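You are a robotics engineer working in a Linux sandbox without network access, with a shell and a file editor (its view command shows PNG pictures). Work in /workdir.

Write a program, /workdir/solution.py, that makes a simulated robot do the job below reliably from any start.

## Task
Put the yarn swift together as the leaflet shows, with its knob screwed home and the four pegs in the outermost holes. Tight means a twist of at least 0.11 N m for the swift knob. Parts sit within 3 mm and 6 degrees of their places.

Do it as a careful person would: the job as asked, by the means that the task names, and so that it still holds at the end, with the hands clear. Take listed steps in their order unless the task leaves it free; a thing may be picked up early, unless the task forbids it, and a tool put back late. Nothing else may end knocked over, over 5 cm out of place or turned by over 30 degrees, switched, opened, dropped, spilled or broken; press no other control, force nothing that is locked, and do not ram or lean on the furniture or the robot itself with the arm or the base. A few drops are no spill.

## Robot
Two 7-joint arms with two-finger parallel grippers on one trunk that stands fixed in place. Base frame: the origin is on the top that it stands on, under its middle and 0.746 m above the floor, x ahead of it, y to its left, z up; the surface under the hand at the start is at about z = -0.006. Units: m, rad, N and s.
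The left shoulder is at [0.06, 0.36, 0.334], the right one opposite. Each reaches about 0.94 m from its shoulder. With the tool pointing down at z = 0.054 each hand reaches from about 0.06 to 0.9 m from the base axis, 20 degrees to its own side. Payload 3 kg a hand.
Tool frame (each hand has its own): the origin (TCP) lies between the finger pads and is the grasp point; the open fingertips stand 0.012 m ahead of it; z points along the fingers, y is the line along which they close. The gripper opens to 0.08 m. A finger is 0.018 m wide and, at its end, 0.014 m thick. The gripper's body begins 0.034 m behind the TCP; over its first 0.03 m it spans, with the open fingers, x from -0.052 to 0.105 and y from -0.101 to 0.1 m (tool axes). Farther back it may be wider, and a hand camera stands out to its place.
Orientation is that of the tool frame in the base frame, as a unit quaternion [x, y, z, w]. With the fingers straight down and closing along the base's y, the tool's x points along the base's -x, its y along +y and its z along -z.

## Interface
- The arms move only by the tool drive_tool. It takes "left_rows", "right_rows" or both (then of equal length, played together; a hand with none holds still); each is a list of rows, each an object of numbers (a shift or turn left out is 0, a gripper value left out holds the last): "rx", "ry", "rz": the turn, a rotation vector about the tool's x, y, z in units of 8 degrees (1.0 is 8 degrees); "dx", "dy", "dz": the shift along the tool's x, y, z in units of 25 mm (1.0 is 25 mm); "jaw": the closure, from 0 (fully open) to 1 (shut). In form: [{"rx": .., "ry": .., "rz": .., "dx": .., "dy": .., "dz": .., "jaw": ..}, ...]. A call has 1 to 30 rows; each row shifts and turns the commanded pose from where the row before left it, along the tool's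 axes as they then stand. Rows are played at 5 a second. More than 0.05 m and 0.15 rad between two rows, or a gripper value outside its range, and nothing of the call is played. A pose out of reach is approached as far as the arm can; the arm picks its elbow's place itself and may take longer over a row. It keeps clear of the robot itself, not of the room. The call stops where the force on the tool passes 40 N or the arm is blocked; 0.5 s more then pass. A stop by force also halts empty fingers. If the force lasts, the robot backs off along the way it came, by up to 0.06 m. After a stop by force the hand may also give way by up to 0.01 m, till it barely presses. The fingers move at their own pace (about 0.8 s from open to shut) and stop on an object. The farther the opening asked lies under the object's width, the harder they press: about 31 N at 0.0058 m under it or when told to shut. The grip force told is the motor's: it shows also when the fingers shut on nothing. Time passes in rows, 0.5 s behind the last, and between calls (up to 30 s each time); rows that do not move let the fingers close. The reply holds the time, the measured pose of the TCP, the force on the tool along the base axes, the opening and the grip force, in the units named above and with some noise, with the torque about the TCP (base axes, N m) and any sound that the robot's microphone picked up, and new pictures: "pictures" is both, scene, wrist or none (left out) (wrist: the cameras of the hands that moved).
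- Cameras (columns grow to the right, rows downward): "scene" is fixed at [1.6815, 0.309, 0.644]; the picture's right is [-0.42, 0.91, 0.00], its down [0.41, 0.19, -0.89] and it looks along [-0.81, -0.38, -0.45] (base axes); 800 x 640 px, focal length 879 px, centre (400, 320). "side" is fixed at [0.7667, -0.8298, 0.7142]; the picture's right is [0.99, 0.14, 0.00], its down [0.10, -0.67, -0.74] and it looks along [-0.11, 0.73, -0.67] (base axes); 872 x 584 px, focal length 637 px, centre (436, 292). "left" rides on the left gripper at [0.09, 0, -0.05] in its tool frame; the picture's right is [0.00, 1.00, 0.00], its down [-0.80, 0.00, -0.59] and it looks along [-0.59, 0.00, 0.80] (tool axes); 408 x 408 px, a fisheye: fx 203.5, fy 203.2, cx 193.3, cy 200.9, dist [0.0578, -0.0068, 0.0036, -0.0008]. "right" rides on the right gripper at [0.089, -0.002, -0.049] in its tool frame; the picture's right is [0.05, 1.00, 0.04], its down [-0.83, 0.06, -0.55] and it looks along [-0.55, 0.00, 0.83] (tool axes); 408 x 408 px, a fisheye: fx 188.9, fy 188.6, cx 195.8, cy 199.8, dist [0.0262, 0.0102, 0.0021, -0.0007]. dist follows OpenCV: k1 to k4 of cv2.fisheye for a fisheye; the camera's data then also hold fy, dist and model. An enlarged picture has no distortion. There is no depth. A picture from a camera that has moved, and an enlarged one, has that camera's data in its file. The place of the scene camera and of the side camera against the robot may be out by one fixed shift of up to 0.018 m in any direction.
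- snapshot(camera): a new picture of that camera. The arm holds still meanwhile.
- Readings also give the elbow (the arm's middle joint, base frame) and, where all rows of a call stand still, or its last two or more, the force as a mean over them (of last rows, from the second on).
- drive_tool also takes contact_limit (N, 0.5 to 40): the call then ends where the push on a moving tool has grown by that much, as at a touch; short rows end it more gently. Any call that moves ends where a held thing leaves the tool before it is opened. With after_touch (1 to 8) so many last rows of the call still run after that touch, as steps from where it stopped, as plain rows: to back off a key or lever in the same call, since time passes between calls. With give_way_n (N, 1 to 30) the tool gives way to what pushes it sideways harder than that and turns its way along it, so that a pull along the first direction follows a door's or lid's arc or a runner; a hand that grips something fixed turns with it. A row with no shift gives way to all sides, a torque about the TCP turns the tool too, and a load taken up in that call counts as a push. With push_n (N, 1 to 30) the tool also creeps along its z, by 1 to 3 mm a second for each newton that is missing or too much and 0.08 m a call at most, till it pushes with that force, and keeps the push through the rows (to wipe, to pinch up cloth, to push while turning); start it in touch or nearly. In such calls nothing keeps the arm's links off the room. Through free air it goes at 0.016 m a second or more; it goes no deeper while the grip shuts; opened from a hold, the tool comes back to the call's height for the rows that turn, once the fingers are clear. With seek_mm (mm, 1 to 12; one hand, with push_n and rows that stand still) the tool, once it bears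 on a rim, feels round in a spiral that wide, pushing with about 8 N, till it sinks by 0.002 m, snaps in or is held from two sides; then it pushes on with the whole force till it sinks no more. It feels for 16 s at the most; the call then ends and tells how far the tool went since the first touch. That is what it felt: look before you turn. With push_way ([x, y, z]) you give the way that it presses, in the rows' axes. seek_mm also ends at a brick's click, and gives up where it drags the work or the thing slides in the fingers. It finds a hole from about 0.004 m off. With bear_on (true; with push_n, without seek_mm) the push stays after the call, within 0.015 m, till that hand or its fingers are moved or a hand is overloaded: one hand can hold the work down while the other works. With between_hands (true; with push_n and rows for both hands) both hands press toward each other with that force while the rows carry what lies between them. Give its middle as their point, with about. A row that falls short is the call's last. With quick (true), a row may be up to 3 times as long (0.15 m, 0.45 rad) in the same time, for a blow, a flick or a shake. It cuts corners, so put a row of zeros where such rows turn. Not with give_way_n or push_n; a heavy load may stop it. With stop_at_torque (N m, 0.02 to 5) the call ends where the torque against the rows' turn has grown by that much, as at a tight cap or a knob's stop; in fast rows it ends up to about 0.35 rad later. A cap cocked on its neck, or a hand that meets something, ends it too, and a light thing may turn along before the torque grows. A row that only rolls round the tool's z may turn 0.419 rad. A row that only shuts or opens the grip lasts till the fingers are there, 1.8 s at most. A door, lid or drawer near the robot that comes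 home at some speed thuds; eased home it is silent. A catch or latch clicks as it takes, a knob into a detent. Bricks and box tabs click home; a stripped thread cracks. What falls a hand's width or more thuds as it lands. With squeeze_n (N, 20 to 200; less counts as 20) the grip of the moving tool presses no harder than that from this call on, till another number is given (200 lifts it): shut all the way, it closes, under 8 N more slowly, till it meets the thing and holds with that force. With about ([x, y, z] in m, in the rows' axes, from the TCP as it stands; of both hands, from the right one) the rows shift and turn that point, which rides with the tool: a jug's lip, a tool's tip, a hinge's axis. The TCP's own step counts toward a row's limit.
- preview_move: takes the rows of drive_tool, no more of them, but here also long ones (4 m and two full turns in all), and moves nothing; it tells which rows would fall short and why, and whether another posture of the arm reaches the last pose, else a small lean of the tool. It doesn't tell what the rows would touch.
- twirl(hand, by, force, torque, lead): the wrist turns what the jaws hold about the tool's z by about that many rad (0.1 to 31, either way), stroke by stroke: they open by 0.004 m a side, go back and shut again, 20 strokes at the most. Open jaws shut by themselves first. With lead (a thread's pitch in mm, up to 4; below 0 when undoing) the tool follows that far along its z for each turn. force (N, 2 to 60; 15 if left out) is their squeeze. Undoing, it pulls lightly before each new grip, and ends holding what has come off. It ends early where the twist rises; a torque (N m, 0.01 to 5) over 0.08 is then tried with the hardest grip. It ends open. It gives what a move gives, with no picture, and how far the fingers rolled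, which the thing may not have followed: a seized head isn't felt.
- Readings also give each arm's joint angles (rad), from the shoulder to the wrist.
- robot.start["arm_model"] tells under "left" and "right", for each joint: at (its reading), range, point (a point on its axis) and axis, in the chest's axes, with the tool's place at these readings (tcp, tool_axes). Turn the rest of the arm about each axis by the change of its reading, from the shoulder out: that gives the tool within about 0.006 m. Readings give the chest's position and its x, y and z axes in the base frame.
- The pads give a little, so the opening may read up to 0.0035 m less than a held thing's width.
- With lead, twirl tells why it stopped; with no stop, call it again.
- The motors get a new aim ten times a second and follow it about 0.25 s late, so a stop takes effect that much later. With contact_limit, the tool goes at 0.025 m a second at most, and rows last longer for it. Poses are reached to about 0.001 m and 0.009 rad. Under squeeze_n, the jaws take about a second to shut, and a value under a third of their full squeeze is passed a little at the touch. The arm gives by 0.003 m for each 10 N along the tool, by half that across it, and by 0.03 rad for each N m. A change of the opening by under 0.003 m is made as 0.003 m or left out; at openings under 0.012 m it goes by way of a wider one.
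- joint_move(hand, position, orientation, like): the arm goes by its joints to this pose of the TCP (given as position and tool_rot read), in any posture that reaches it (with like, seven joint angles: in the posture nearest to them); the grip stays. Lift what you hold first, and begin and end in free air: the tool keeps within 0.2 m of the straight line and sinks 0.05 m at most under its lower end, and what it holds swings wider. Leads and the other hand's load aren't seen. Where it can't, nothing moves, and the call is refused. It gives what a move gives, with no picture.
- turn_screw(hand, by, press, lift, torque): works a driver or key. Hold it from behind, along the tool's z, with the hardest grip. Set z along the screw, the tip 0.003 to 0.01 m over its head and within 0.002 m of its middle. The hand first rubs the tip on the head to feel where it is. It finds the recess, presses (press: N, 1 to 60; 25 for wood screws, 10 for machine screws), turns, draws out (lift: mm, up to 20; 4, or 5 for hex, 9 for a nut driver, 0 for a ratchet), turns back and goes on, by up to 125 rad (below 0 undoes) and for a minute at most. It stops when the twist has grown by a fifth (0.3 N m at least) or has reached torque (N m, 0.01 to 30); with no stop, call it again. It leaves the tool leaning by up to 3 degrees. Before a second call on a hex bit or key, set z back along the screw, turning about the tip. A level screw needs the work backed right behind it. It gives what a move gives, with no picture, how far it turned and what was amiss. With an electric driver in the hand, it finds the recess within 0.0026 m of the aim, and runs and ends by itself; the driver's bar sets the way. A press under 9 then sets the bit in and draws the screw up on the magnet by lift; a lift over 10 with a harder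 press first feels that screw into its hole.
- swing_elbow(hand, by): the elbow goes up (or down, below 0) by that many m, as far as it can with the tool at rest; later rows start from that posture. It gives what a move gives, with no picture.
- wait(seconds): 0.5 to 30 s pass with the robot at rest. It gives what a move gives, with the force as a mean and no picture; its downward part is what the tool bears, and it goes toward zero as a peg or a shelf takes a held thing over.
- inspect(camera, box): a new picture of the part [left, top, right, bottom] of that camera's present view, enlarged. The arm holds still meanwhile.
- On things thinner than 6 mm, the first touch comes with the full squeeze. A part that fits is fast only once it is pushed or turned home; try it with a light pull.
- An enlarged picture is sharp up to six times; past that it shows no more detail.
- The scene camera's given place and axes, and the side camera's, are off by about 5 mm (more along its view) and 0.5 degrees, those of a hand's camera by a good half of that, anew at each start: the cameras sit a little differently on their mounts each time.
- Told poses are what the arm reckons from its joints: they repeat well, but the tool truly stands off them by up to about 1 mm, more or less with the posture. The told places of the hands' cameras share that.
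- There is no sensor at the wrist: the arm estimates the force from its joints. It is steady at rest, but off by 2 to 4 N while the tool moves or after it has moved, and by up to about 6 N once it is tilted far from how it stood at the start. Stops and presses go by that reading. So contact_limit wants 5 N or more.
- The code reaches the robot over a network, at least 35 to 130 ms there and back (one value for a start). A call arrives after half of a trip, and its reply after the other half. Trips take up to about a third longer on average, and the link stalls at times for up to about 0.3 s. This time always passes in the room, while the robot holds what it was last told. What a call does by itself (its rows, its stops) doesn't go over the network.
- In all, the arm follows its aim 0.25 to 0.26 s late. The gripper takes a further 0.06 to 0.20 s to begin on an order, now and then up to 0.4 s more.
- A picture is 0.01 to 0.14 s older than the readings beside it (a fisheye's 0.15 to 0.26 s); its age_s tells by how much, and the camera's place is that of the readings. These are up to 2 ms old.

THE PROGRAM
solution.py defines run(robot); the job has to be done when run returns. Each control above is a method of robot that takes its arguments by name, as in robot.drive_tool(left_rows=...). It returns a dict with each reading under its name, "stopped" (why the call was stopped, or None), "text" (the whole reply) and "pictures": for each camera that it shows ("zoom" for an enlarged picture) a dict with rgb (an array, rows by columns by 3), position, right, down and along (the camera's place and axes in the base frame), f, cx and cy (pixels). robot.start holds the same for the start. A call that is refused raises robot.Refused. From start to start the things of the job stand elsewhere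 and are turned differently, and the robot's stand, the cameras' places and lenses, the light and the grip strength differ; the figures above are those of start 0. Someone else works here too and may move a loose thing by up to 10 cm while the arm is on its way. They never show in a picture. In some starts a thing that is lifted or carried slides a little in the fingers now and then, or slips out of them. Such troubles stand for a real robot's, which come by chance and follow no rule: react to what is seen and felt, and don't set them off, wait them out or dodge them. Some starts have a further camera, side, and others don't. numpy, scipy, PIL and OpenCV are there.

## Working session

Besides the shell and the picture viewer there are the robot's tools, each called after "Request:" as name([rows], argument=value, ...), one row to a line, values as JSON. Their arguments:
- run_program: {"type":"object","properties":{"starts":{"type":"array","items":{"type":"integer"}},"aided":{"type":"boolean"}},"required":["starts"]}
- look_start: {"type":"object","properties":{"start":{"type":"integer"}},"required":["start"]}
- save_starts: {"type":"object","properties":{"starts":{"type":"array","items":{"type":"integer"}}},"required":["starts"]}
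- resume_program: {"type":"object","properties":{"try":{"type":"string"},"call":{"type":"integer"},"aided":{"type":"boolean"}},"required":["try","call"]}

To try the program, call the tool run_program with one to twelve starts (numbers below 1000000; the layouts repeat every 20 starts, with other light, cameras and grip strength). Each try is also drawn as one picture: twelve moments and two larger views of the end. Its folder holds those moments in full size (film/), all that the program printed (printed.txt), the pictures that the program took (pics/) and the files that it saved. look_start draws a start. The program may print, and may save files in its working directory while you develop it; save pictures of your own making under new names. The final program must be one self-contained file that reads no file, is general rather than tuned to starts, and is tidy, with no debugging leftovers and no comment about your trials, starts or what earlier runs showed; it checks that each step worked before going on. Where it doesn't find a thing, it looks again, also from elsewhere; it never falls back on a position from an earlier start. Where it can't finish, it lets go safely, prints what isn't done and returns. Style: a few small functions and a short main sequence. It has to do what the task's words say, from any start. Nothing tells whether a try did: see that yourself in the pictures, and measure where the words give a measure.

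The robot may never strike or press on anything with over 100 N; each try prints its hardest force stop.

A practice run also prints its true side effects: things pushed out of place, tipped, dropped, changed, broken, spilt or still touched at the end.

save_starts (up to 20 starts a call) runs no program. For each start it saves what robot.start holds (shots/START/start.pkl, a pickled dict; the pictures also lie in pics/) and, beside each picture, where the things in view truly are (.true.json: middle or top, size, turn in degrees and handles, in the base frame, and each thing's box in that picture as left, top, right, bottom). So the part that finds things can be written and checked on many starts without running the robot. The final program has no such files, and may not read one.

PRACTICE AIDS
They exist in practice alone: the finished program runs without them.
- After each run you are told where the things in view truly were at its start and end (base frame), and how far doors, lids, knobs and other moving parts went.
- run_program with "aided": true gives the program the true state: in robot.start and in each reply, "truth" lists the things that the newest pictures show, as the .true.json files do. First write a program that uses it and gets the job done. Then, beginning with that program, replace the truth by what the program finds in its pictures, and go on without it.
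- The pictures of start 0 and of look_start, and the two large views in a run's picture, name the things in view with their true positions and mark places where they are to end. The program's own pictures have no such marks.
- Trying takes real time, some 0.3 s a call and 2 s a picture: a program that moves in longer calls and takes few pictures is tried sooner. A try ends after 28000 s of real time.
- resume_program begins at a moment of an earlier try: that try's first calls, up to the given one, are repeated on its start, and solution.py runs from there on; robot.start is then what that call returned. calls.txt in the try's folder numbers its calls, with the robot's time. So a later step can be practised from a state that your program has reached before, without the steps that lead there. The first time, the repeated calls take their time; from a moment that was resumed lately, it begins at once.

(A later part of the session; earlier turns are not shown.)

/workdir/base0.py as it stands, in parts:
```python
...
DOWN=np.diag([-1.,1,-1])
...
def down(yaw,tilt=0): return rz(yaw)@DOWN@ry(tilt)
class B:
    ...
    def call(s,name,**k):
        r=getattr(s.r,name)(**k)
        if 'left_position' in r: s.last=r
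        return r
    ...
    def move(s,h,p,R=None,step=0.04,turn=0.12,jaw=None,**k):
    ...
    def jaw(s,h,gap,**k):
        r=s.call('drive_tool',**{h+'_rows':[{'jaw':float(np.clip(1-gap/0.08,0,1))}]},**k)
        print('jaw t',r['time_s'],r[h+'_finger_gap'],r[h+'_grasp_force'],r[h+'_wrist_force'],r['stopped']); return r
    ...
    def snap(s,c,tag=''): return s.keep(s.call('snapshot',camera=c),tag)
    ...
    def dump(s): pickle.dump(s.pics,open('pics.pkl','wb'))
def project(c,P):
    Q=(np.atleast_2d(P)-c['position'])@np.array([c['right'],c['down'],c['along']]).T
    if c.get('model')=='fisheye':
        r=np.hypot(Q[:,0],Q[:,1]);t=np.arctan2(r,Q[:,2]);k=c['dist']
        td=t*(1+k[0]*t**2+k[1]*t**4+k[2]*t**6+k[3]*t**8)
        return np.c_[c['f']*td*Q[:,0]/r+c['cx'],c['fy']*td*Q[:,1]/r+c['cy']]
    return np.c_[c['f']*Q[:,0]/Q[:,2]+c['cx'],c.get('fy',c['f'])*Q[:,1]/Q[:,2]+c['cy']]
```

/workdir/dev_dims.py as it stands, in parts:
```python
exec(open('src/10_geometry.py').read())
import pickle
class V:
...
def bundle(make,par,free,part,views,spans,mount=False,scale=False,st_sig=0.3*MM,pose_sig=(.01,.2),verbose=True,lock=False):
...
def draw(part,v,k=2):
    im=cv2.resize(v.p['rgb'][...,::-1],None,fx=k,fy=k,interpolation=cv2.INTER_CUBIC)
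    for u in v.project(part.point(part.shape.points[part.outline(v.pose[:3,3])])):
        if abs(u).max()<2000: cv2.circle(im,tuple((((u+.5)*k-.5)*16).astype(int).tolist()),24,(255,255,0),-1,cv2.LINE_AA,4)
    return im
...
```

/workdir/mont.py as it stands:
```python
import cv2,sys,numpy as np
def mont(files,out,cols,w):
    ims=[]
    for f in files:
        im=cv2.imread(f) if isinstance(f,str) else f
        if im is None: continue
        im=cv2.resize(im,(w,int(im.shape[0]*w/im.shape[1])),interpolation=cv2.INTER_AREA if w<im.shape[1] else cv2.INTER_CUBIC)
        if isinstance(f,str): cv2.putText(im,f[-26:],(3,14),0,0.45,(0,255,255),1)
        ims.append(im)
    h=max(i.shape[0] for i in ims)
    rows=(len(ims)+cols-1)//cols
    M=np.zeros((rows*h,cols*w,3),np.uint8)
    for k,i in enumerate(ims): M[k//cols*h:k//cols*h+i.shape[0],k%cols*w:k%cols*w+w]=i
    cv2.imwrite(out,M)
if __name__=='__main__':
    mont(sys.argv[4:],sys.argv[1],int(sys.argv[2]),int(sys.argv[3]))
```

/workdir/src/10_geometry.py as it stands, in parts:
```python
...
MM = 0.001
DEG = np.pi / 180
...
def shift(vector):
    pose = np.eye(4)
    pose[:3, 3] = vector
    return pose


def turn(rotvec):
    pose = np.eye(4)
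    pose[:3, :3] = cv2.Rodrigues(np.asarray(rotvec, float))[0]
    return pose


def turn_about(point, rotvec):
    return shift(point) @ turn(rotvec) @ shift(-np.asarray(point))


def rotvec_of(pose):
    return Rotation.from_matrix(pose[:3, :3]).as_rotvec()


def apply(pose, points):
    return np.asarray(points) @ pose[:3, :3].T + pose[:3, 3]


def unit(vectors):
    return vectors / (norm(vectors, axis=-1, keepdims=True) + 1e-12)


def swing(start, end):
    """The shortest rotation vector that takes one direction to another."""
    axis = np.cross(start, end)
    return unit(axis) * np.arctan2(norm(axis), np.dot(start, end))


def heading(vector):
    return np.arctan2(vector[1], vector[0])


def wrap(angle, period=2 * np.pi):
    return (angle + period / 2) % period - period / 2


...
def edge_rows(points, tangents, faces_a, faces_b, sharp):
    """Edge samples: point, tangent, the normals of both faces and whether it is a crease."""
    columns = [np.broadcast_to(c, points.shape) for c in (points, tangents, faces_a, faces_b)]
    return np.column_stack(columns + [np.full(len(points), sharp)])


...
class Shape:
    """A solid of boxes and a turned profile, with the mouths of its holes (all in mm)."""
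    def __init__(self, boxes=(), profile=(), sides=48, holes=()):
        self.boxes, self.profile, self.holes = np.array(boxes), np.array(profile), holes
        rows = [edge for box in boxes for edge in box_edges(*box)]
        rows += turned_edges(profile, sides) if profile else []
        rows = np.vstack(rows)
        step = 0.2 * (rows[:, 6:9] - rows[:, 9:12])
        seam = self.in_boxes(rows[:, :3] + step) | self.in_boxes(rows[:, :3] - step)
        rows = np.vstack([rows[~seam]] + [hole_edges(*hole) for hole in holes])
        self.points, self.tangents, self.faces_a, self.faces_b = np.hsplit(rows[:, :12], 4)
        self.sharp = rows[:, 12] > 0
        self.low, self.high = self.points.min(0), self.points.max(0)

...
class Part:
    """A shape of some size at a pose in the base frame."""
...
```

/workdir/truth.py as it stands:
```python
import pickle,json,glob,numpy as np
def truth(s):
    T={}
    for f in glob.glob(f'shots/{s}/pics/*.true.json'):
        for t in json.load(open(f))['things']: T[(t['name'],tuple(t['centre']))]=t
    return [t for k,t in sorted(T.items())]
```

View /workdir/v/a.png

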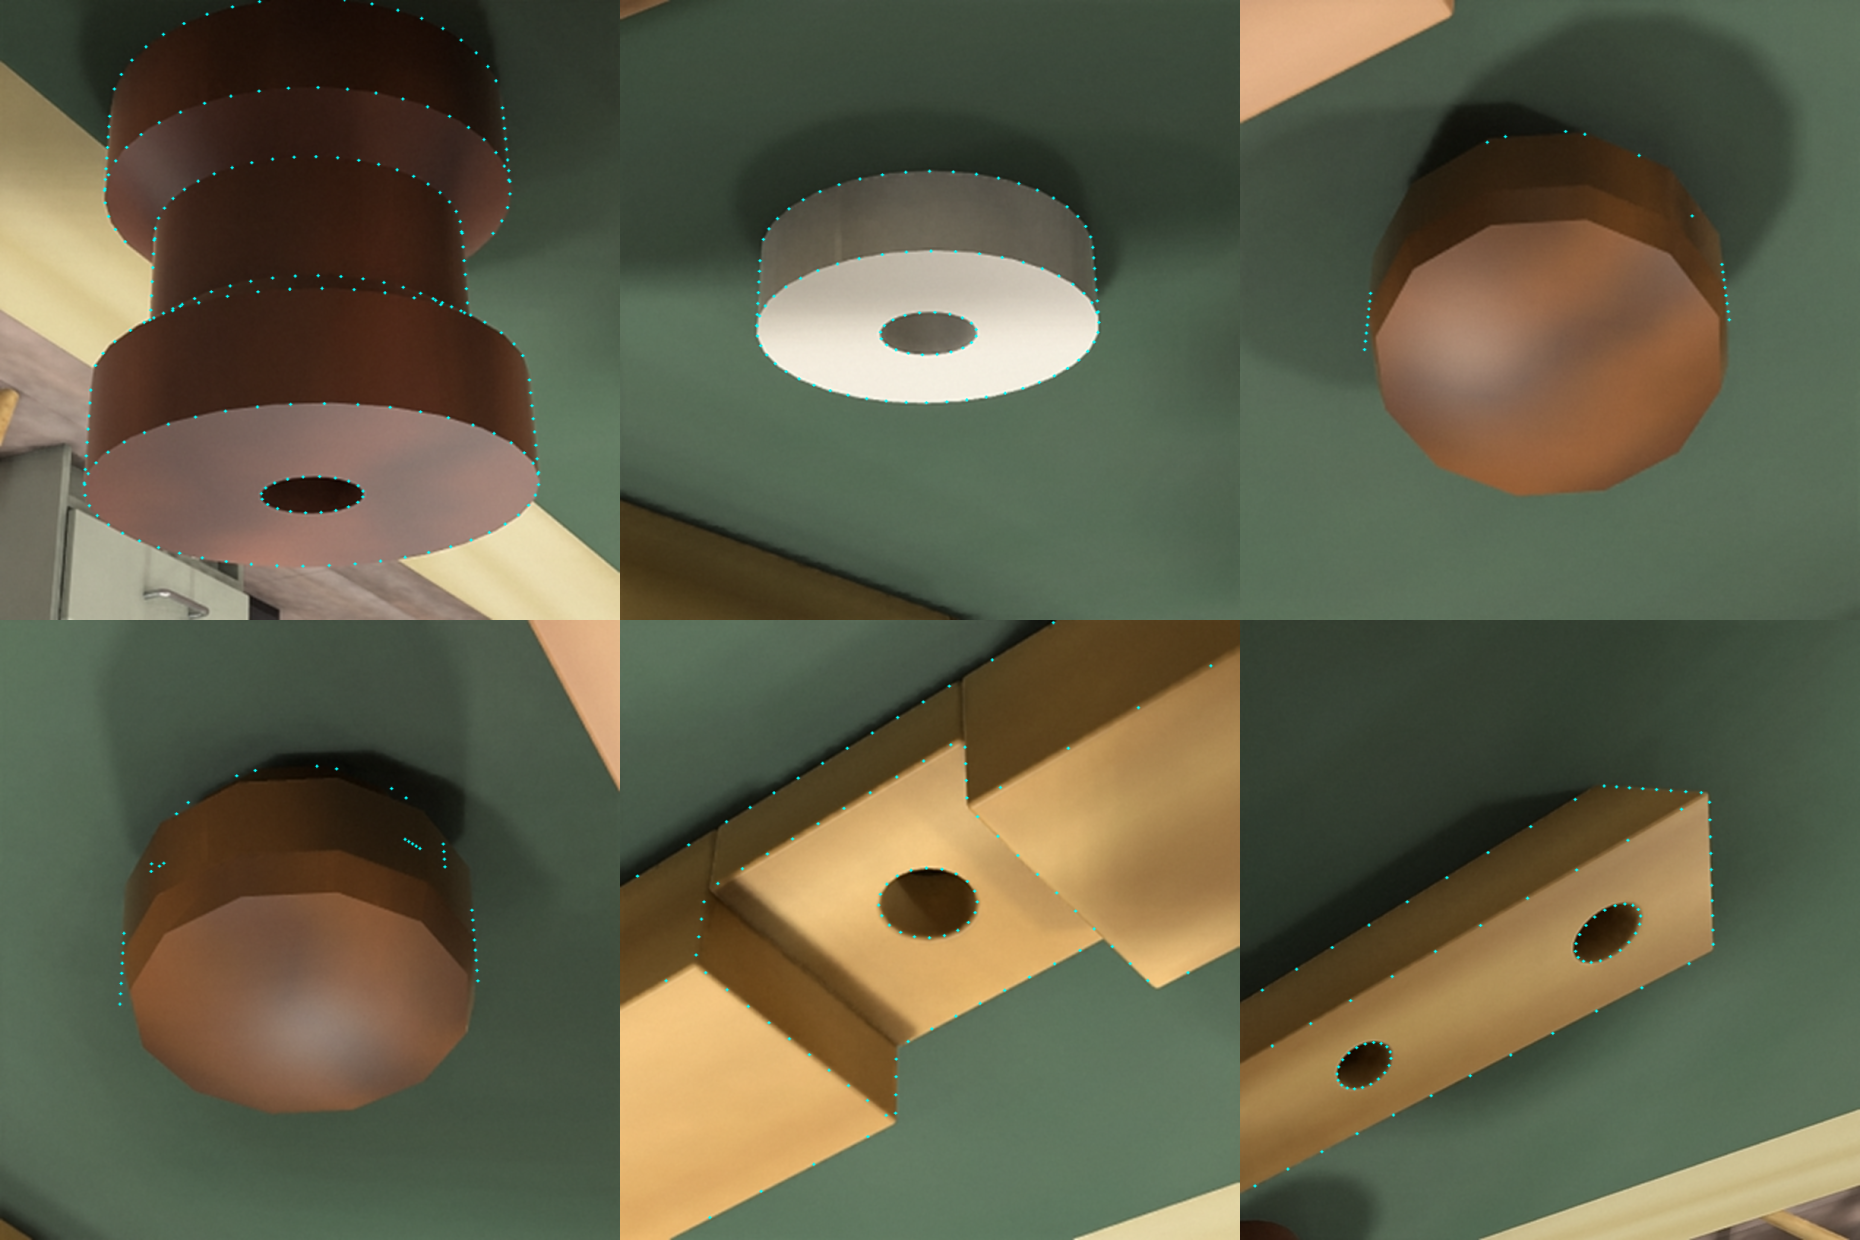

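```bash
cd /workdir; python3 - <<'E'
s=open('src/10_geometry.py').read()
s=s.replace("""        self.boxes, self.profile, self.holes = np.array(boxes), np.array(profile), holes
""","""        self.boxes, self.holes = np.array(boxes), holes
        self.profile = np.reshape(profile, (-1, 2)) * [np.cos(np.pi / sides), 1]
""")
open('src/10_geometry.py','w').write(s)
E
cat > kin0.py <<'E'
class Kinematics:
    def __init__(self, model, chest):
        self.zero, self.limits = np.array(model["at"]), np.array(model["range"])
        self.points, self.axes = np.array(model["point"]) + chest, unit(np.array(model["axis"]))
        self.tool = shift(np.add(model["tcp"], chest))
        self.tool[:3, :3] = Rotation.from_matrix(np.transpose(model["tool_axes"])).as_matrix()

    def forward(self, joints):
        """The tool's pose and every joint's point and axis."""
        pose, points, axes = np.eye(4), [], []
        for point, axis, angle in zip(self.points, self.axes, joints - self.zero):
            points.append(apply(pose, point))
            axes.append(pose[:3, :3] @ axis)
            pose = pose @ turn_about(point, axis * angle)
        return pose @ self.tool, np.array(points), np.array(axes)

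    def solve(self, goal):
        """Joint angles with the elbow up and well inside all limits, or None."""
        bearing = heading(goal[:3, 3] - 0.2 * goal[:3, 2] - self.points[0])
        joints = np.array([bearing * self.axes[0, 2], 0.4, 0, 1.8, 0, 0.95, 0])
        twist = inv(self.forward(joints)[0]) @ goal
        joints[6] = rotvec_of(twist)[2] * (self.axes[6] @ self.tool[:3, 2])
        for _ in range(14):
            pose, points, axes = self.forward(joints)
            miss = np.r_[goal[:3, 3] - pose[:3, 3], rotvec_of(goal @ inv(pose))]
            if norm(miss) < 1e-4:
                middle = self.limits[6].mean()
                joints[6] = middle + wrap(joints[6] - middle)
                room = np.minimum(joints - self.limits[:, 0], self.limits[:, 1] - joints)
                return joints if room.min() > 0.08 and joints[3] > 0.72 and joints[5] > 0.15 else None
            jacobian = np.c_[np.cross(axes, pose[:3, 3] - points), axes].T
            jacobian[:, 2] = 0
            step = jacobian.T @ np.linalg.solve(jacobian @ jacobian.T + 1e-5 * np.eye(6), miss)
            joints = joints + step * min(1, 0.5 / abs(step).max())
        return None
E
cat src/10_geometry.py kin0.py base0.py - > solution.py <<'E'
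def run(robot):
    b=B(robot)
    TT=robot.start['truth']
    T={t['name']:t for t in TT}
    K={h:Kinematics(robot.start['arm_model'][h],robot.start['chest position']) for h in ('left','right')}
    sp=T['spindle foot']; c=np.array(sp['centre']); yaw=np.radians(sp['yaw']); z0,z1=sp['foot_top_z']
    def zoom(h,P,r,tag):
        p,R=b.pose(h); c0=robot.start['pictures'][h]
        p0=np.array(robot.start[h+'_position']);R0=Rot.from_quat(robot.start[h+'_tool_rot']).as_matrix()
        D=R@R0.T
        cam=dict(c0,position=p+D@(c0['position']-p0),right=D@c0['right'],down=D@c0['down'],along=D@c0['along'])
        u,v=project(cam,P)[0]; w=max(30,200*np.arctan(r/np.linalg.norm(P-cam['position'])))
        try: b.zoom(h,[max(0,u-w),max(0,v-w),min(408,u+w),min(408,v+w)],tag); b.pics[-1]['hand']=h; b.pics[-1]['gap']=b.last[h+'_finger_gap']
        except robot.Refused as e: print(e)
    def go(h,p,R):
        G=shift(p);G[:3,:3]=R; t=time.time(); q=K[h].solve(G); t=time.time()-t
        if q is None: print('no ik',p); return
        t0=b.last['time_s']; w=time.time()
        try: r=b.call('joint_move',hand=h,position=list(map(float,p)),orientation=Rot.from_matrix(R).as_quat().tolist(),like=q.tolist())
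        except robot.Refused as e: print('REFUSED',e); return
        e0=(b.pose(h)[0]-p)*1000; w=time.time()-w
        r2=b.call('wait',seconds=0.5); p1,R1=b.pose(h); qa=np.array(r2[h+'_joint angles'])
        print('jm',h,round(t*1000),'ms',round(w,1),round(r['time_s']-t0,1),'s dq',(qa-q).round(2),'err',e0.round(1),((p1-p)*1000).round(1),np.degrees(Rot.from_matrix(R1@R.T).as_rotvec()).round(1),'fk',((K[h].forward(qa)[0][:3,3]-p1)*1000).round(1),r['stopped'])
    def fingers(h):
        p,R=b.pose(h); g=b.last[h+'_finger_gap']
        for s in ((-1,1) if g>0.03 else (0,)): zoom(h,p+R@[0,s*(g/2+0.006),0],0.022,'finger')
    go('left',[0.35,0.55,0.35],down(0))
    for h in ('left','right'):
        fingers(h); b.jaw(h,0.016); b.call('wait',seconds=0.5); fingers(h); b.jaw(h,0.08)
    for y,t,z in ((-60,0,0.14),(-60,0,0.24),(10,0,0.14),(10,25,0.14),(10,-25,0.14),(100,0,0.14),(180,0,0.14)):
        go('right',[c[0],c[1],z+0.02],down(np.radians(y),np.radians(t)))
        zoom('right',np.array([c[0],c[1],z1-0.005]),0.015,'spindle foot')
        zoom('right',np.array([c[0],c[1],z0+0.02]),0.10,'spindle foot')
    P=np.array(T['cross foot']['centre'])
    for y in (60,140,200):
        go('right',P+[0.06,-0.05,0.17],down(np.radians(y))); zoom('right',P,0.03,'cross foot'); zoom('right',P,0.11,'cross foot')
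    P=np.array(T['swift knob']['centre'])
    go('right',[P[0],P[1],0.2],down(yaw+0.6))
    b.jaw('right',0.05); b.move('right',P+[0,0,0.012],step=0.02); b.jaw('right',0); b.move('right',[P[0],P[1],0.25]); b.call('wait',seconds=0.5); zoom('right',b.pose('right')[0],0.03,'held knob')
    go('right',[0.6,-0.06,0.44],down(np.pi/2,np.radians(-20)))
    go('left',[0.6,0.3,0.40],down(-np.pi/2,0))
    for z in (0.40,0.33):
        go('left',[0.6,0.04,z],down(-np.pi/2,np.radians(-30)))
        zoom('left',b.pose('right')[0],0.03,'other knob')
    b.snap('scene','hands');b.snap('side','hands')
    b.dump()
    print('\n'*3000)
E
```

```text
(no output)
```

Request:
run_program(starts=[7,19], aided=true)

```text
start 7: the program ran to its end; ended at 74 s after 74 calls; force stops 0; side effects: swift knob is still touched; picture: runs/008_start7/film.png
truly, at the start (base frame, m): cross foot middle [0.395, -0.12, 0.012], turned 63.0 degrees; turned spacer middle [0.719, -0.246, 0.023], turned 123.0 degrees; swift arm middle [0.578, -0.323, 0.012], turned -129.0 degrees; swift arm middle [0.835, 0.004, 0.012], turned -127.0 degrees; nylon ring middle [0.479, -0.355, 0.007], turned -153.0 degrees; skein peg middle [0.67, 0.125, 0.054], turned 53.0 degrees; skein peg middle [0.697, 0.161, 0.054], turned 53.0 degrees; skein peg middle [0.724, 0.197, 0.054], turned -157.0 degrees; skein peg middle [0.736, 0.255, 0.052], turned 103.0 degrees; swift knob middle [0.696, 0.036, 0.015], turned 138.0 degrees; spindle foot middle [0.615, -0.084, 0.054], turned 53.0 degrees; green project board middle [0.643, -0.105, 0.008], turned 53.0 degrees; yarn swift leaflet middle [0.301, 0.062, 0.128], turned 56.0 degrees
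truly, at the end (base frame, m): cross foot middle [0.395, -0.12, 0.012], turned 63.0 degrees; turned spacer middle [0.719, -0.246, 0.023], turned 123.0 degrees; swift arm middle [0.578, -0.323, 0.012], turned -129.0 degrees; swift arm middle [0.835, 0.004, 0.012], turned -127.0 degrees; nylon ring middle [0.479, -0.355, 0.007], turned -153.0 degrees; skein peg middle [0.67, 0.125, 0.054], turned 53.0 degrees; skein peg middle [0.697, 0.161, 0.054], turned 53.0 degrees; skein peg middle [0.724, 0.197, 0.054], turned -157.0 degrees; skein peg middle [0.736, 0.255, 0.052], turned 103.0 degrees; swift knob middle [0.6, -0.056, 0.429], turned 142.0 degrees; spindle foot middle [0.615, -0.084, 0.054], turned 53.0 degrees; green project board middle [0.643, -0.105, 0.008], turned 53.0 degrees; yarn swift leaflet middle [0.301, 0.062, 0.128], turned 56.0 degrees

start 19: the program ran to its end; ended at 71 s after 72 calls; force stops 0; side effects: swift knob is still touched; picture: runs/008_start19/film.png
truly, at the start (base frame, m): cross foot middle [0.406, -0.18, 0.016], turned 11.0 degrees; turned spacer middle [0.716, -0.324, 0.025], turned -13.0 degrees; swift arm middle [0.323, -0.458, 0.015], turned -100.0 degrees; swift arm middle [0.798, -0.141, 0.015], turned -126.0 degrees; nylon ring middle [0.577, -0.488, 0.007], turned -58.0 degrees; skein peg middle [0.642, -0.029, 0.054], turned -43.0 degrees; skein peg middle [0.672, 0.001, 0.054], turned 155.0 degrees; skein peg middle [0.677, 0.043, 0.052], turned -33.0 degrees; skein peg middle [0.73, 0.062, 0.054], turned -38.0 degrees; swift knob middle [0.69, -0.115, 0.017], turned -30.0 degrees; spindle foot middle [0.566, -0.217, 0.054], turned 46.0 degrees; green project board middle [0.59, -0.239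, 0.011], turned 46.0 degrees; yarn swift leaflet middle [0.247, -0.048, 0.132], turned 46.0 degrees
truly, at the end (base frame, m): cross foot middle [0.406, -0.18, 0.016], turned 11.0 degrees; turned spacer middle [0.716, -0.324, 0.025], turned -13.0 degrees; swift arm middle [0.323, -0.458, 0.015], turned -100.0 degrees; swift arm middle [0.798, -0.141, 0.015], turned -126.0 degrees; nylon ring middle [0.577, -0.488, 0.007], turned -58.0 degrees; skein peg middle [0.642, -0.029, 0.054], turned -43.0 degrees; skein peg middle [0.672, 0.001, 0.054], turned 155.0 degrees; skein peg middle [0.677, 0.043, 0.052], turned -33.0 degrees; skein peg middle [0.73, 0.062, 0.054], turned -38.0 degrees; swift knob middle [0.6, -0.056, 0.43], turned -20.0 degrees; spindle foot middle [0.566, -0.217, 0.054], turned 46.0 degrees; green project board middle [0.59, -0.239, 0.011], turned 46.0 degrees; yarn swift leaflet middle [0.247, -0.048, 0.132], turned 46.0 degrees
```

```bash
cd /workdir; grep -v '^$' runs/008_start7/printed.txt;  python3 -c "
import pickle,cv2
from mont import mont
P=pickle.load(open('runs/008_start7/pics.pkl','rb'))
mont([p['rgb'][...,::-1].copy() for p in P[-5:-2]],'v/a.png',3,612)
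"
```

```text
jm left 2 ms 1.8 2.5 s dq [ 0.01 -0.   -0.01  0.   -0.    0.   -0.  ] err [-0.7  0.4  0. ] [-0.3  0.2  0. ] [ 0.   0.  -0.2] fk [ 0.3 -0.5  0.4] None
jaw t 5.1 0.0161 0.1 [2.3, -0.3, -0.2] None
jaw t 7.6 0.08 0.0 [2.3, -0.3, -0.2] None
jaw t 9.3 0.0158 0.0 [-0.4, 0.3, 0.4] None
jaw t 11.9 0.08 0.1 [-0.4, 0.4, 0.4] None
jm right 1 ms 1.9 2.5 s dq [-0.01  0.    0.01 -0.   -0.    0.    0.  ] err [0.2 0.3 0.2] [ 0.3 -0.2  0. ] [ 0.1  0.2 -0.1] fk [ 0.4 -0.6 -0.4] None
jm right 1 ms 0.8 1.2 s dq [-0.01  0.    0.01 -0.    0.    0.    0.  ] err [0.5 0.  0. ] [0.5 0.  0. ] [ 0.1  0.2 -0.1] fk [-0.2  0.4 -0.1] None
jm right 2 ms 1.8 2.6 s dq [-0.02  0.    0.02 -0.   -0.    0.01  0.01] err [ 0.2 -0.2  0.2] [ 0.1 -0.1  0.1] [ 0.1  0.2 -0.2] fk [ 0.4 -0.2 -0. ] None
jm right 1 ms 1.3 1.8 s dq [-0. -0.  0.  0. -0. -0.  0.] err [-0.1  0.3  0.4] [0.  0.3 0.3] [-0.  -0.2 -0. ] fk [-0.1  0.4 -0.5] None
jm right 2 ms 1.9 2.6 s dq [-0.   -0.    0.   -0.   -0.    0.01  0.  ] err [-0.3 -0.1  0.1] [-0.2  0.   0.1] [-0.1  0.1 -0. ] fk [ 0.3 -0.9 -0.4] None
jm right 2 ms 2.8 3.8 s dq [ 0.   -0.   -0.    0.    0.01 -0.01 -0.  ] err [ 0.3 -0.4 -0.1] [ 0.3 -0.4 -0.1] [ 0.2 -0.1 -0.1] fk [ 0.   0.5 -0.1] None
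jm right 1 ms 2.0 2.8 s dq [-0.02 -0.    0.02  0.   -0.01 -0.    0.01] err [ 0.  -0.3  0.1] [-0.1  0.   0.2] [-0.  -0.1 -0.2] fk [-0.3  0.8 -0.6] None
jm right 2 ms 2.8 3.7 s dq [ 0.03  0.   -0.04 -0.    0.    0.    0.  ] err [-0.1  0.2 -0.2] [ 0.1  0.2 -0.2] [ 0.1  0.1 -0.3] fk [ 0.4 -0.7  0.1] None
jm right 2 ms 1.9 2.8 s dq [ 0.08  0.   -0.08 -0.   -0.01  0.    0.01] err [ 0.5 -0.   0.5] [ 0.2 -0.  -0.1] [ 0.   0.1 -0.1] fk [ 0.7 -0.3  0.5] None
jm right 2 ms 1.8 2.3 s dq [ 0.11  0.   -0.11 -0.   -0.01  0.    0.01] err [ 0. -0. -0.] [ 0. -0. -0.] [-0.1  0.1  0. ] fk [ 0.2 -0.  -0.3] None
jm right 2 ms 2.8 3.8 s dq [ 0.   -0.   -0.    0.    0.01 -0.   -0.  ] err [-0.4  0.  -0.3] [-0.3 -0.4 -0.4] [ 0.2 -0.  -0.1] fk [0.  0.6 0.7] None
jaw t 54.6 0.0499 0.0 [0.7, -1.1, 0.1] None
move t 57.0 err [0.3 0.2 1.1] [0. 0. 0.] F [-0.4, 1.1, -0.3] gap 0.0499 0.1
jaw t 58.7 0.0329 35.7 [-0.4, 0.6, -0.6] None
move t 60.5 err [-0.2  0.   0.6] [-0.08  0.08  0.  ] F [0.0, -0.8, -1.5] gap 0.0329 35.8
jm right 2 ms 2.4 1.9 s dq [-0.05  0.    0.06 -0.   -0.01  0.    0.01] err [ 0.  -0.3 -0.2] [ 0.1 -0.1 -0.3] [-0.3  0.  -0.1] fk [ 0.2  0.4 -0.1] None
jm left 1 ms 3.6 2.7 s dq [-0.02 -0.01  0.02  0.01  0.   -0.01 -0.  ] err [-0.7  0.9  0.1] [-0.6  1.2  0. ] [-0.1 -0.2  0.2] fk [ 0.1 -0.1  0.3] None
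jm left 1 ms 2.0 1.7 s dq [-0.18 -0.    0.18  0.   -0.02 -0.01  0.01] err [-0.6  0.3  0.5] [-0.2  1.   0.6] [ 0.2  0.  -0. ] fk [ 0.4  0.4 -0.2] None
jm left 1 ms 2.1 1.9 s dq [-0.03 -0.    0.03  0.   -0.01 -0.    0.01] err [ 0.  -0.3  0.4] [ 0.  -0.3  0.4] [ 0.2  0.  -0. ] fk [ 0.   0.9 -0.6] None
```

View /workdir/v/a.png

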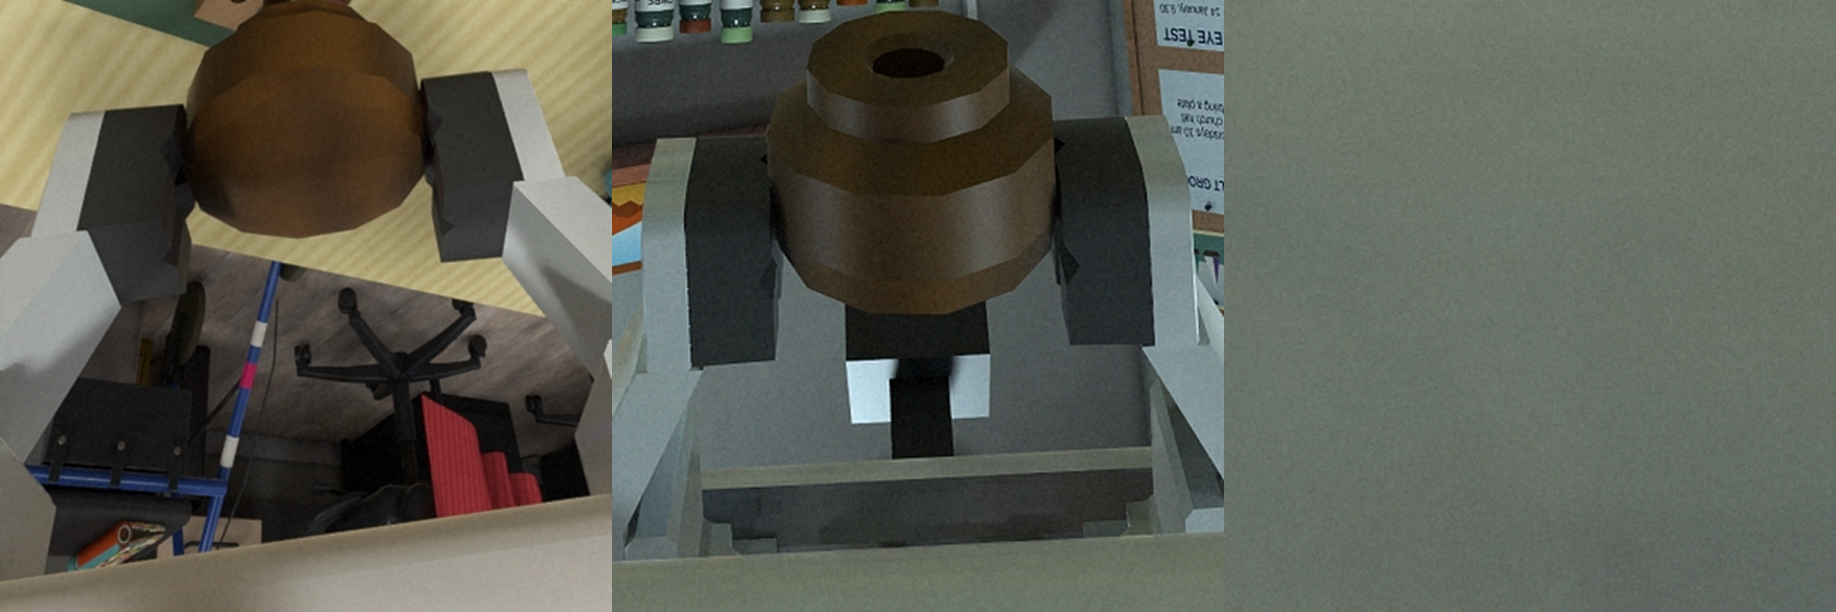

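```bash
cd /workdir; cat >> dev_dims.py <<'E'
def cross(L,W,H,N,F,h): return Shape([((-L/2,-W/2,0),(-N/2,W/2,H)),((N/2,-W/2,0),(L/2,W/2,H)),((-N/2,-W/2,F),(N/2,W/2,H))],holes=[(0,H,h,1)])
def knob(r0,z1,r1,R,z2,z3,r4,z4,H): 
    s=Shape(profile=[(r0,0),(r0,z1),(R,z2),(R,z3),(r4,z4),(r1,H)],sides=12)
    s.sharp|=(abs(s.tangents[:,2])<1e-6)&(s.points[:,2]<H-.01)
    return s
def pad(x,z0,z1,y0,y1,xb,yb):
    s=Shape([((-9,0,-7),(9,8,12))]); rows=[]
    for sg in (-1,1):
        for a,b in (((x,y0,z0),(x,y1,z1)),((x,y0,z0),(x,1.5,z0)),((x,y1,z1),(x,1.5,z1)),((xb,yb,z0),(xb,1.5,z0))):
            a,b=(np.array(a)+[0,40,0])*[1,sg,1],(np.array(b)+[0,40,0])*[1,sg,1]
            rows.append(edge_rows(np.linspace(a,b,14)[2:-2],unit(b-a),X,X,True))
    rows=np.vstack(rows); s.points,s.tangents,s.faces_a,s.faces_b=np.hsplit(rows[:,:12],4); s.sharp=rows[:,12]>0; s.boxes=[]
    return s
E
cat > t3.py <<'E'
from dev_dims import *
from mont import mont
from truth import truth
ims=[]
A=np.array([5,4,3,2,1.5])*MM;B=np.array([3,2,2,1.5,1.5,1,1,.7,.5,.5,.4])*MM
for run,st in (('007',3),('008',7),('008',19)):
    P=pickle.load(open(f'runs/{run}_start{st}/pics.pkl','rb')); T={t['name']:t for t in truth(st)}
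    tp=lambda n: shift([*T[n]['centre'][:2],T[n]['foot_top_z'][0]])@turn(T[n]['yaw']*DEG*Z)
    sc=T['green project board']['size'][0]/0.8; print('=====',st,sc)
    vs=[V(p) for p in P if p['tag']=='spindle foot']
    par=dict(L=219.7,W=35.7,H=23.85,N=37.4,F=11.7,R=4,top=101.2,rt=3,ch=1.8)
    part=Part('foot',None,tp('spindle foot'),sc)
    bundle(foot,par,[],part,vs,np.array([8,6,4,3,2,1.5,1,1,.7,.5])*MM,mount=True,scale=True)
    part.scale=sc
    bundle(foot,par,list(par),part,vs,np.array([1,1,.7,.5])*MM,mount=True)
    fix=vs[0].fix
    def views(tag):
        vs=[V(p) for p in P if p['tag']==tag and p['hand']=='right']
        for v in vs: v.fix=fix
        return vs
    def do(vs,make,par,free,pose,show,lock=True,sc=sc,A=A,**k):
        part=Part(make.__name__,None,pose,sc)
        bundle(make,par,[],part,vs,A,verbose=False,lock=lock,**k); bundle(make,par,free or list(par),part,vs,B,lock=lock,**k)
        ims.extend(draw(part,vs[i]) for i in show)
    if st==7: do(views('cross foot'),cross,dict(L=219.7,W=35.7,H=23.85,N=37.4,F=12.3,h=4.6),None,tp('cross foot')@shift(Z*0.003),[],lock=False)
    kp=dict(r0=11,z1=5,r1=4,R=17,z2=8,z3=17,r4=15.5,z4=21,H=23)
    if st==3: 
        do(views('swift knob'),knob,kp,['R','z2','z3','r4','z4'],tp('swift knob'),[1])
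        v=views('other peg'); L=np.eye(4); L[:3,3],L[:3,:3]=v[0].p['left']
        do(v,peg,dict(r0=2.8,r1=4.2,z1=2.5,z2=16,r2=7.5,z3=20,r4=6.8,z4=25,z5=82,r6=8.7,z6=91,r7=4.5,H=98),['r0','r1','z1','z2','r2','z3','r4','z4','z5','r6','z6','r7'],shift(L[:3,3]-0.071*Z*0+L[:3,2]*0.071)@turn(swing(Z,-L[:3,2])),[0,1],pose_sig=(.0005,.003))
    else:
        v=[V(p) for p in P if p['tag']=='other knob'][:1]; L=np.eye(4); L[:3,3],L[:3,:3]=v[0].p['right']
        h=views('held knob')[0]; h.told=L@inv(h.tool)@h.told
        do(v+[h],knob,kp,['r0','z1','z2','z3','r4','z4'],L@shift(0.024*Z)@turn(np.pi*Y)@turn(15*DEG*Z),[0,1] if st==7 else [],lock=False,st_sig=1*MM)
    v=views('finger')[:2]
    do(v,pad,dict(x=9,z0=-7,z1=10,y0=10,y1=8,xb=-9,yb=8),['z0','z1','y0','y1','xb'],v[0].tool,[0] if st==7 else [],sc=1,pose_sig=(1e-9,1e-9),st_sig=1e-9)
mont(ims,'v/a.png',3,620)
E
python3 t3.py | grep -v offs
```

```text
===== 3 0.9825
foot n 2978 support 0.94 rms px 0.31 pos [ 515.03 -131.64   -1.01] zaxis [ 0.01 -0.03] yaw 59.29 scale 0.98 {}
 mount [ 0.32 -0.54 -0.51] [-0.29  0.18  0.03]
foot n 2981 support 0.95 rms px 0.3 pos [ 515.04 -131.62   -1.29] zaxis [ 0.01 -0.03] yaw 59.27 scale 0.9825 {'L': 219.68, 'W': 35.78, 'H': 23.82, 'N': 37.26, 'F': 11.72, 'R': 3.98, 'top': 101.4, 'rt': 2.99, 'ch': 1.8}
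 mount [ 0.37 -0.27 -0.89] [-0.2   0.17  0.04]
knob n 359 support 0.94 rms px 0.23 pos [610.46 -76.19  -2.16] zaxis [-0. -0.] yaw 108.69 scale 0.9825 {'R': 16.99, 'z2': 8.15, 'z3': 17.14, 'r4': 16.01, 'z4': 21.2}
peg n 309 support 0.91 rms px 0.33 pos [549.73  51.71 328.29] zaxis [ 0.18 10.01] yaw -0.93 scale 0.9825 {'r0': 3.08, 'r1': 4.48, 'z1': 2.38, 'z2': 16.27, 'r2': 8.09, 'z3': 20.71, 'r4': 7.11, 'z4': 24.85, 'z5': 83.6, 'r6': 10.65, 'z6': 91.69, 'r7': 6.64}
pad n 80 support 0.98 rms px 0.51 pos [ 504.  -365.6  291.6] zaxis [0. 0.] yaw 179.89 scale 1.0 {'z0': -5.35, 'z1': 10.02, 'y0': 9.24, 'y1': 9.49, 'xb': -8.61}
===== 7 1.0
foot n 3070 support 0.96 rms px 0.32 pos [614.53 -83.28   3.03] zaxis [ 0.04 -0.01] yaw 53.25 scale 1.0001 {}
 mount [ 1.02  3.4  -0.58] [-0.27  0.34  0.13]
foot n 3056 support 0.96 rms px 0.31 pos [614.52 -83.27   2.74] zaxis [ 0.04 -0.  ] yaw 53.18 scale 1.0 {'L': 219.95, 'W': 35.87, 'H': 23.86, 'N': 37.3, 'F': 11.76, 'R': 3.97, 'top': 101.58, 'rt': 2.99, 'ch': 1.72}
 mount [ 1.16  3.68 -0.65] [-0.19  0.3   0.21]
cross n 901 support 0.98 rms px 0.3 pos [ 395.73 -120.91   -0.54] zaxis [-5.64  4.24] yaw 62.74 scale 1.0 {'L': 220.36, 'W': 36.03, 'H': 23.43, 'N': 37.46, 'F': 12.18, 'h': 4.72}
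knob n 304 support 0.91 rms px 0.32 pos [600.3  -51.01 416.42] zaxis [  0.03 -19.56] yaw 111.29 scale 1.0 {'r0': 12.04, 'z1': 4.05, 'z2': 7.06, 'z3': 16.09, 'r4': 15.98, 'z4': 20.11}
pad n 80 support 0.98 rms px 0.26 pos [ 519.3 -270.5  270.8] zaxis [0. 0.] yaw 180.0 scale 1.0 {'z0': -5.13, 'z1': 10.07, 'y0': 9.39, 'y1': 9.41, 'xb': -8.63}
===== 19 0.9375
foot n 3182 support 0.9 rms px 0.41 pos [ 566.41 -216.05    7.32] zaxis [ 0.   -0.02] yaw 46.2 scale 0.9379 {}
 mount [-0.14  3.83  2.53] [0.04 0.25 0.04]
foot n 3116 support 0.9 rms px 0.36 pos [ 566.41 -216.06    7.19] zaxis [ 0.02 -0.02] yaw 46.12 scale 0.9375 {'L': 220.03, 'W': 35.97, 'H': 23.78, 'N': 37.21, 'F': 11.76, 'R': 3.96, 'top': 101.4, 'rt': 3.0, 'ch': 3.29}
 mount [0.01 3.87 2.37] [0.06 0.2  0.12]
knob n 309 support 0.81 rms px 0.36 pos [600.56 -55.73 419.68] zaxis [  0.08 -18.98] yaw 100.12 scale 0.9375 {'r0': 11.93, 'z1': 4.03, 'z2': 6.94, 'z3': 15.88, 'r4': 15.92, 'z4': 19.92}
pad n 80 support 0.88 rms px 0.5 pos [ 425.2 -364.1  342.5] zaxis [-0.  0.] yaw -179.89 scale 1.0 {'z0': -5.86, 'z1': 9.21, 'y0': 9.31, 'y1': 9.3, 'xb': -8.59}
```

View /workdir/v/a.png

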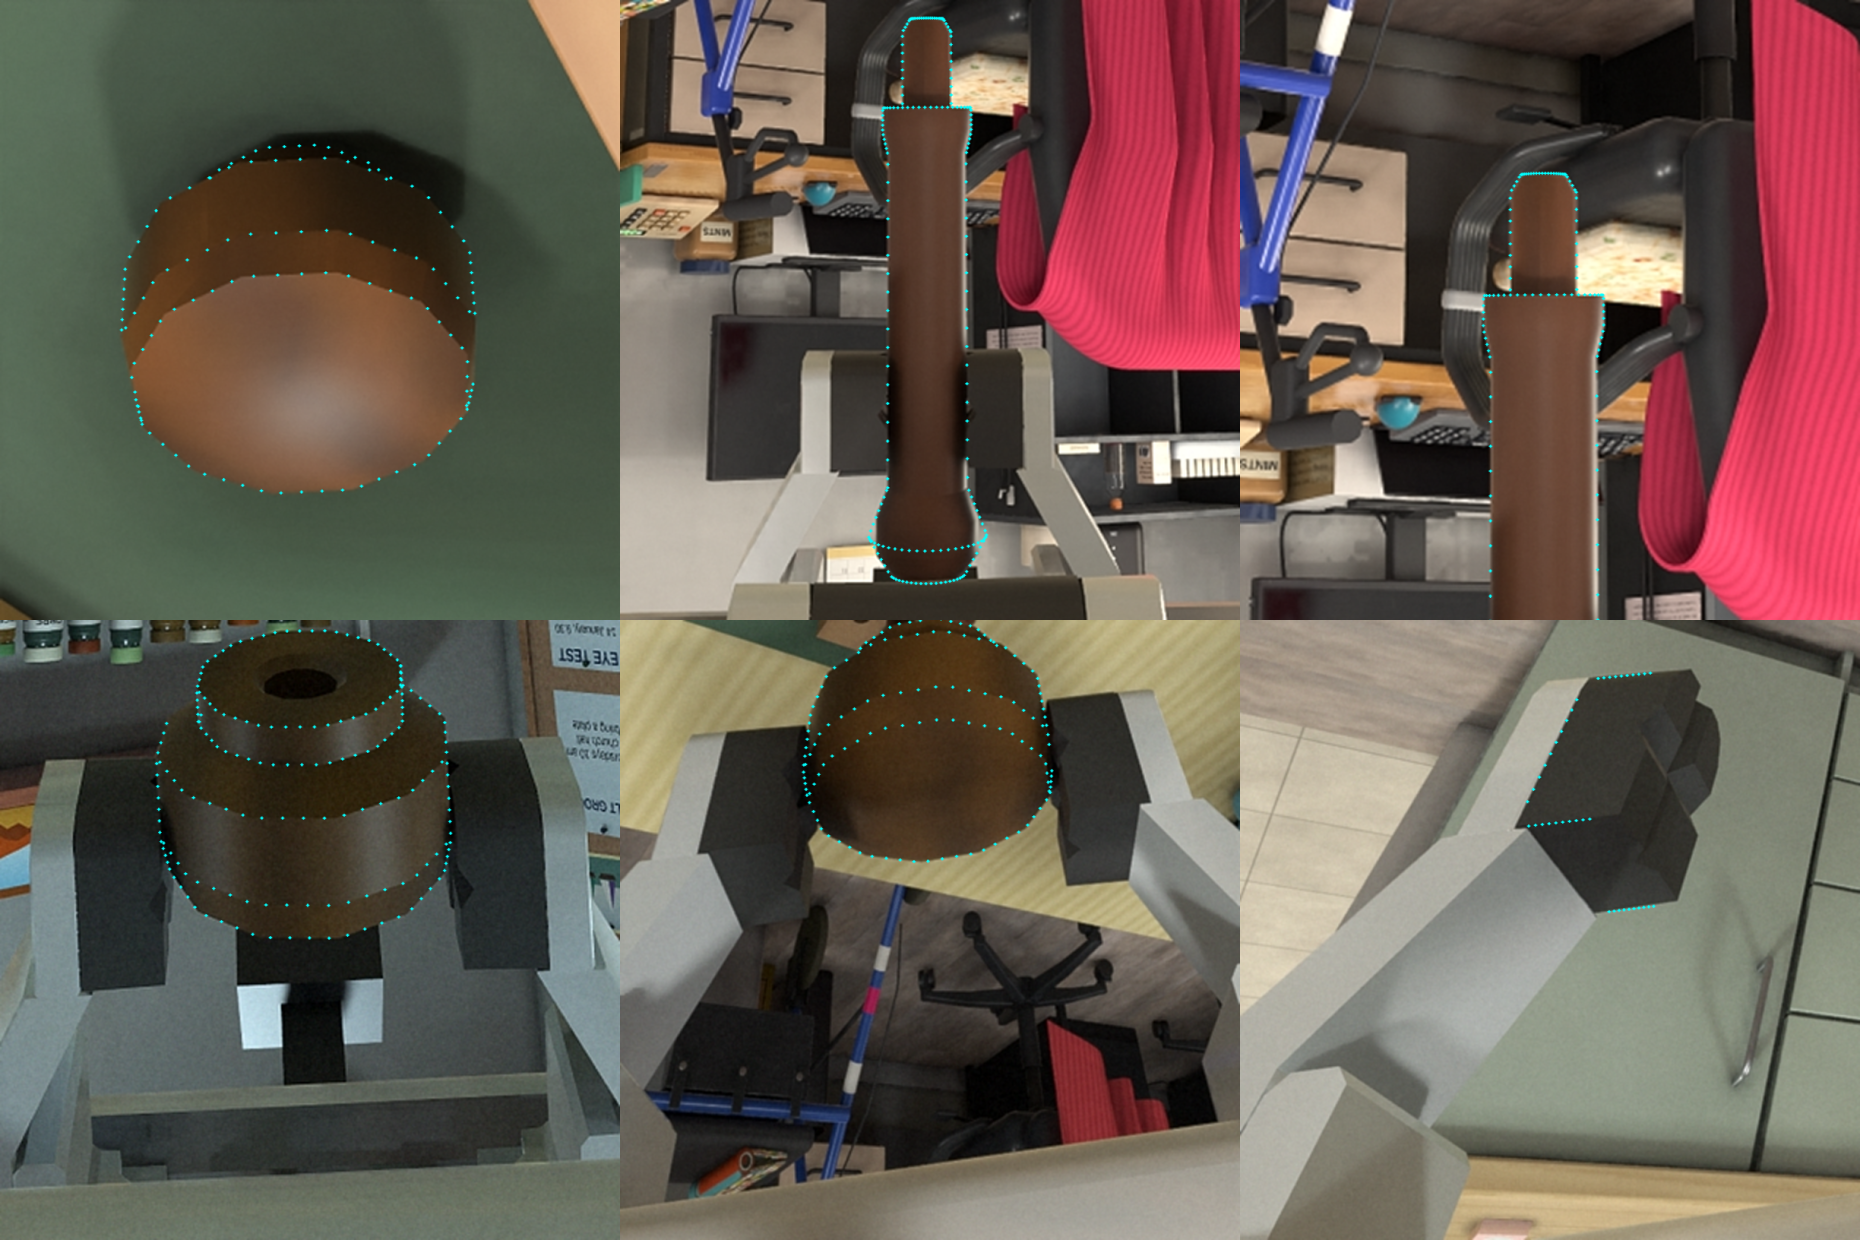

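```bash
cd /workdir; cat > t4.py <<'E'
exec(open('base0.py').read())
from mont import mont
best=[]
for s in range(20):
    d=pickle.load(open(f'shots/{s}/start.pkl','rb'))
    for cn in ('scene','side'):
      for h in ('left','right'):
        c=d['pictures'][cn]; p=np.array(d[h+'_position']); v=c['position']-p-[0,0,.07]; D=np.linalg.norm(v); v/=D
        uv=project(c,p+[0,0,.2])[0]
        if uv[1]>0 and 60<uv[0]<740: best.append((abs(v[1]),abs(v[0]),s,cn,h,D))
ims=[]
for ax,sel in ((0,sorted(best)[::-1][:2]),(1,sorted(best,key=lambda b:-b[1])[:1])):
  for _,_,s,cn,h,D in sel:
    d=pickle.load(open(f'shots/{s}/start.pkl','rb')); c=d['pictures'][cn]; p=np.array(d[h+'_position']); print(s,cn,h,D,_)
    g=np.mgrid[-300:30:.5,-150:150:.5]; P=np.zeros(g.shape[1:]+(3,)); P[...,2]=g[0]; P[...,ax]=g[1]
    uv=project(c,(p+P.reshape(-1,3)@DOWN/1000)).reshape(g.shape[1:]+(2,)).astype(np.float32)
    im=cv2.remap(c['rgb'][...,::-1].copy(),uv,None,cv2.INTER_CUBIC); im=(255*(im/255)**.6).astype(np.uint8)
    im[::40,::3]=(0,255,0); im[::3,20::40]=(0,255,0); im[600]=(0,0,255); im[:,300]=(0,0,255); ims.append(im)
mont(ims,'v/a.png',3,600)
E
python3 t4.py; python3 - <<'E'
exec(open('/workdir/base0.py').read())
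for s in range(0,20,3):
    d=pickle.load(open(f'/workdir/shots/{s}/start.pkl','rb'))
    print([(np.round(DOWN@(d['pictures'][h]['position']-d[h+'_position'])*1000).tolist(),np.round(DOWN@d['pictures'][h]['along'],2).tolist()) for h in ('left','right')])
E
```

```text
18 scene left 1.2137368454487985 0.2969342171257365
3 side left 1.751895530561112 0.00017124308771076117
9 scene left 1.2453505329825818 0.9980322544394687
[([91.0, -0.0, -51.0], [-0.59, 0.0, 0.8]), ([90.0, -2.0, -48.0], [-0.56, -0.01, 0.83])]
[([95.0, -3.0, -51.0], [-0.61, -0.0, 0.79]), ([94.0, -2.0, -49.0], [-0.54, 0.03, 0.84])]
[([86.0, -6.0, -52.0], [-0.6, 0.02, 0.8]), ([92.0, 6.0, -52.0], [-0.54, -0.02, 0.84])]
[([90.0, 0.0, -48.0], [-0.51, -0.05, 0.86]), ([91.0, -3.0, -50.0], [-0.55, 0.0, 0.84])]
[([83.0, -6.0, -49.0], [-0.59, 0.07, 0.8]), ([94.0, 7.0, -53.0], [-0.59, 0.05, 0.8])]
[([91.0, 5.0, -53.0], [-0.56, 0.06, 0.82]), ([91.0, 1.0, -51.0], [-0.57, -0.0, 0.82])]
[([93.0, -4.0, -49.0], [-0.49, 0.03, 0.87]), ([84.0, -3.0, -47.0], [-0.62, -0.03, 0.78])]
```

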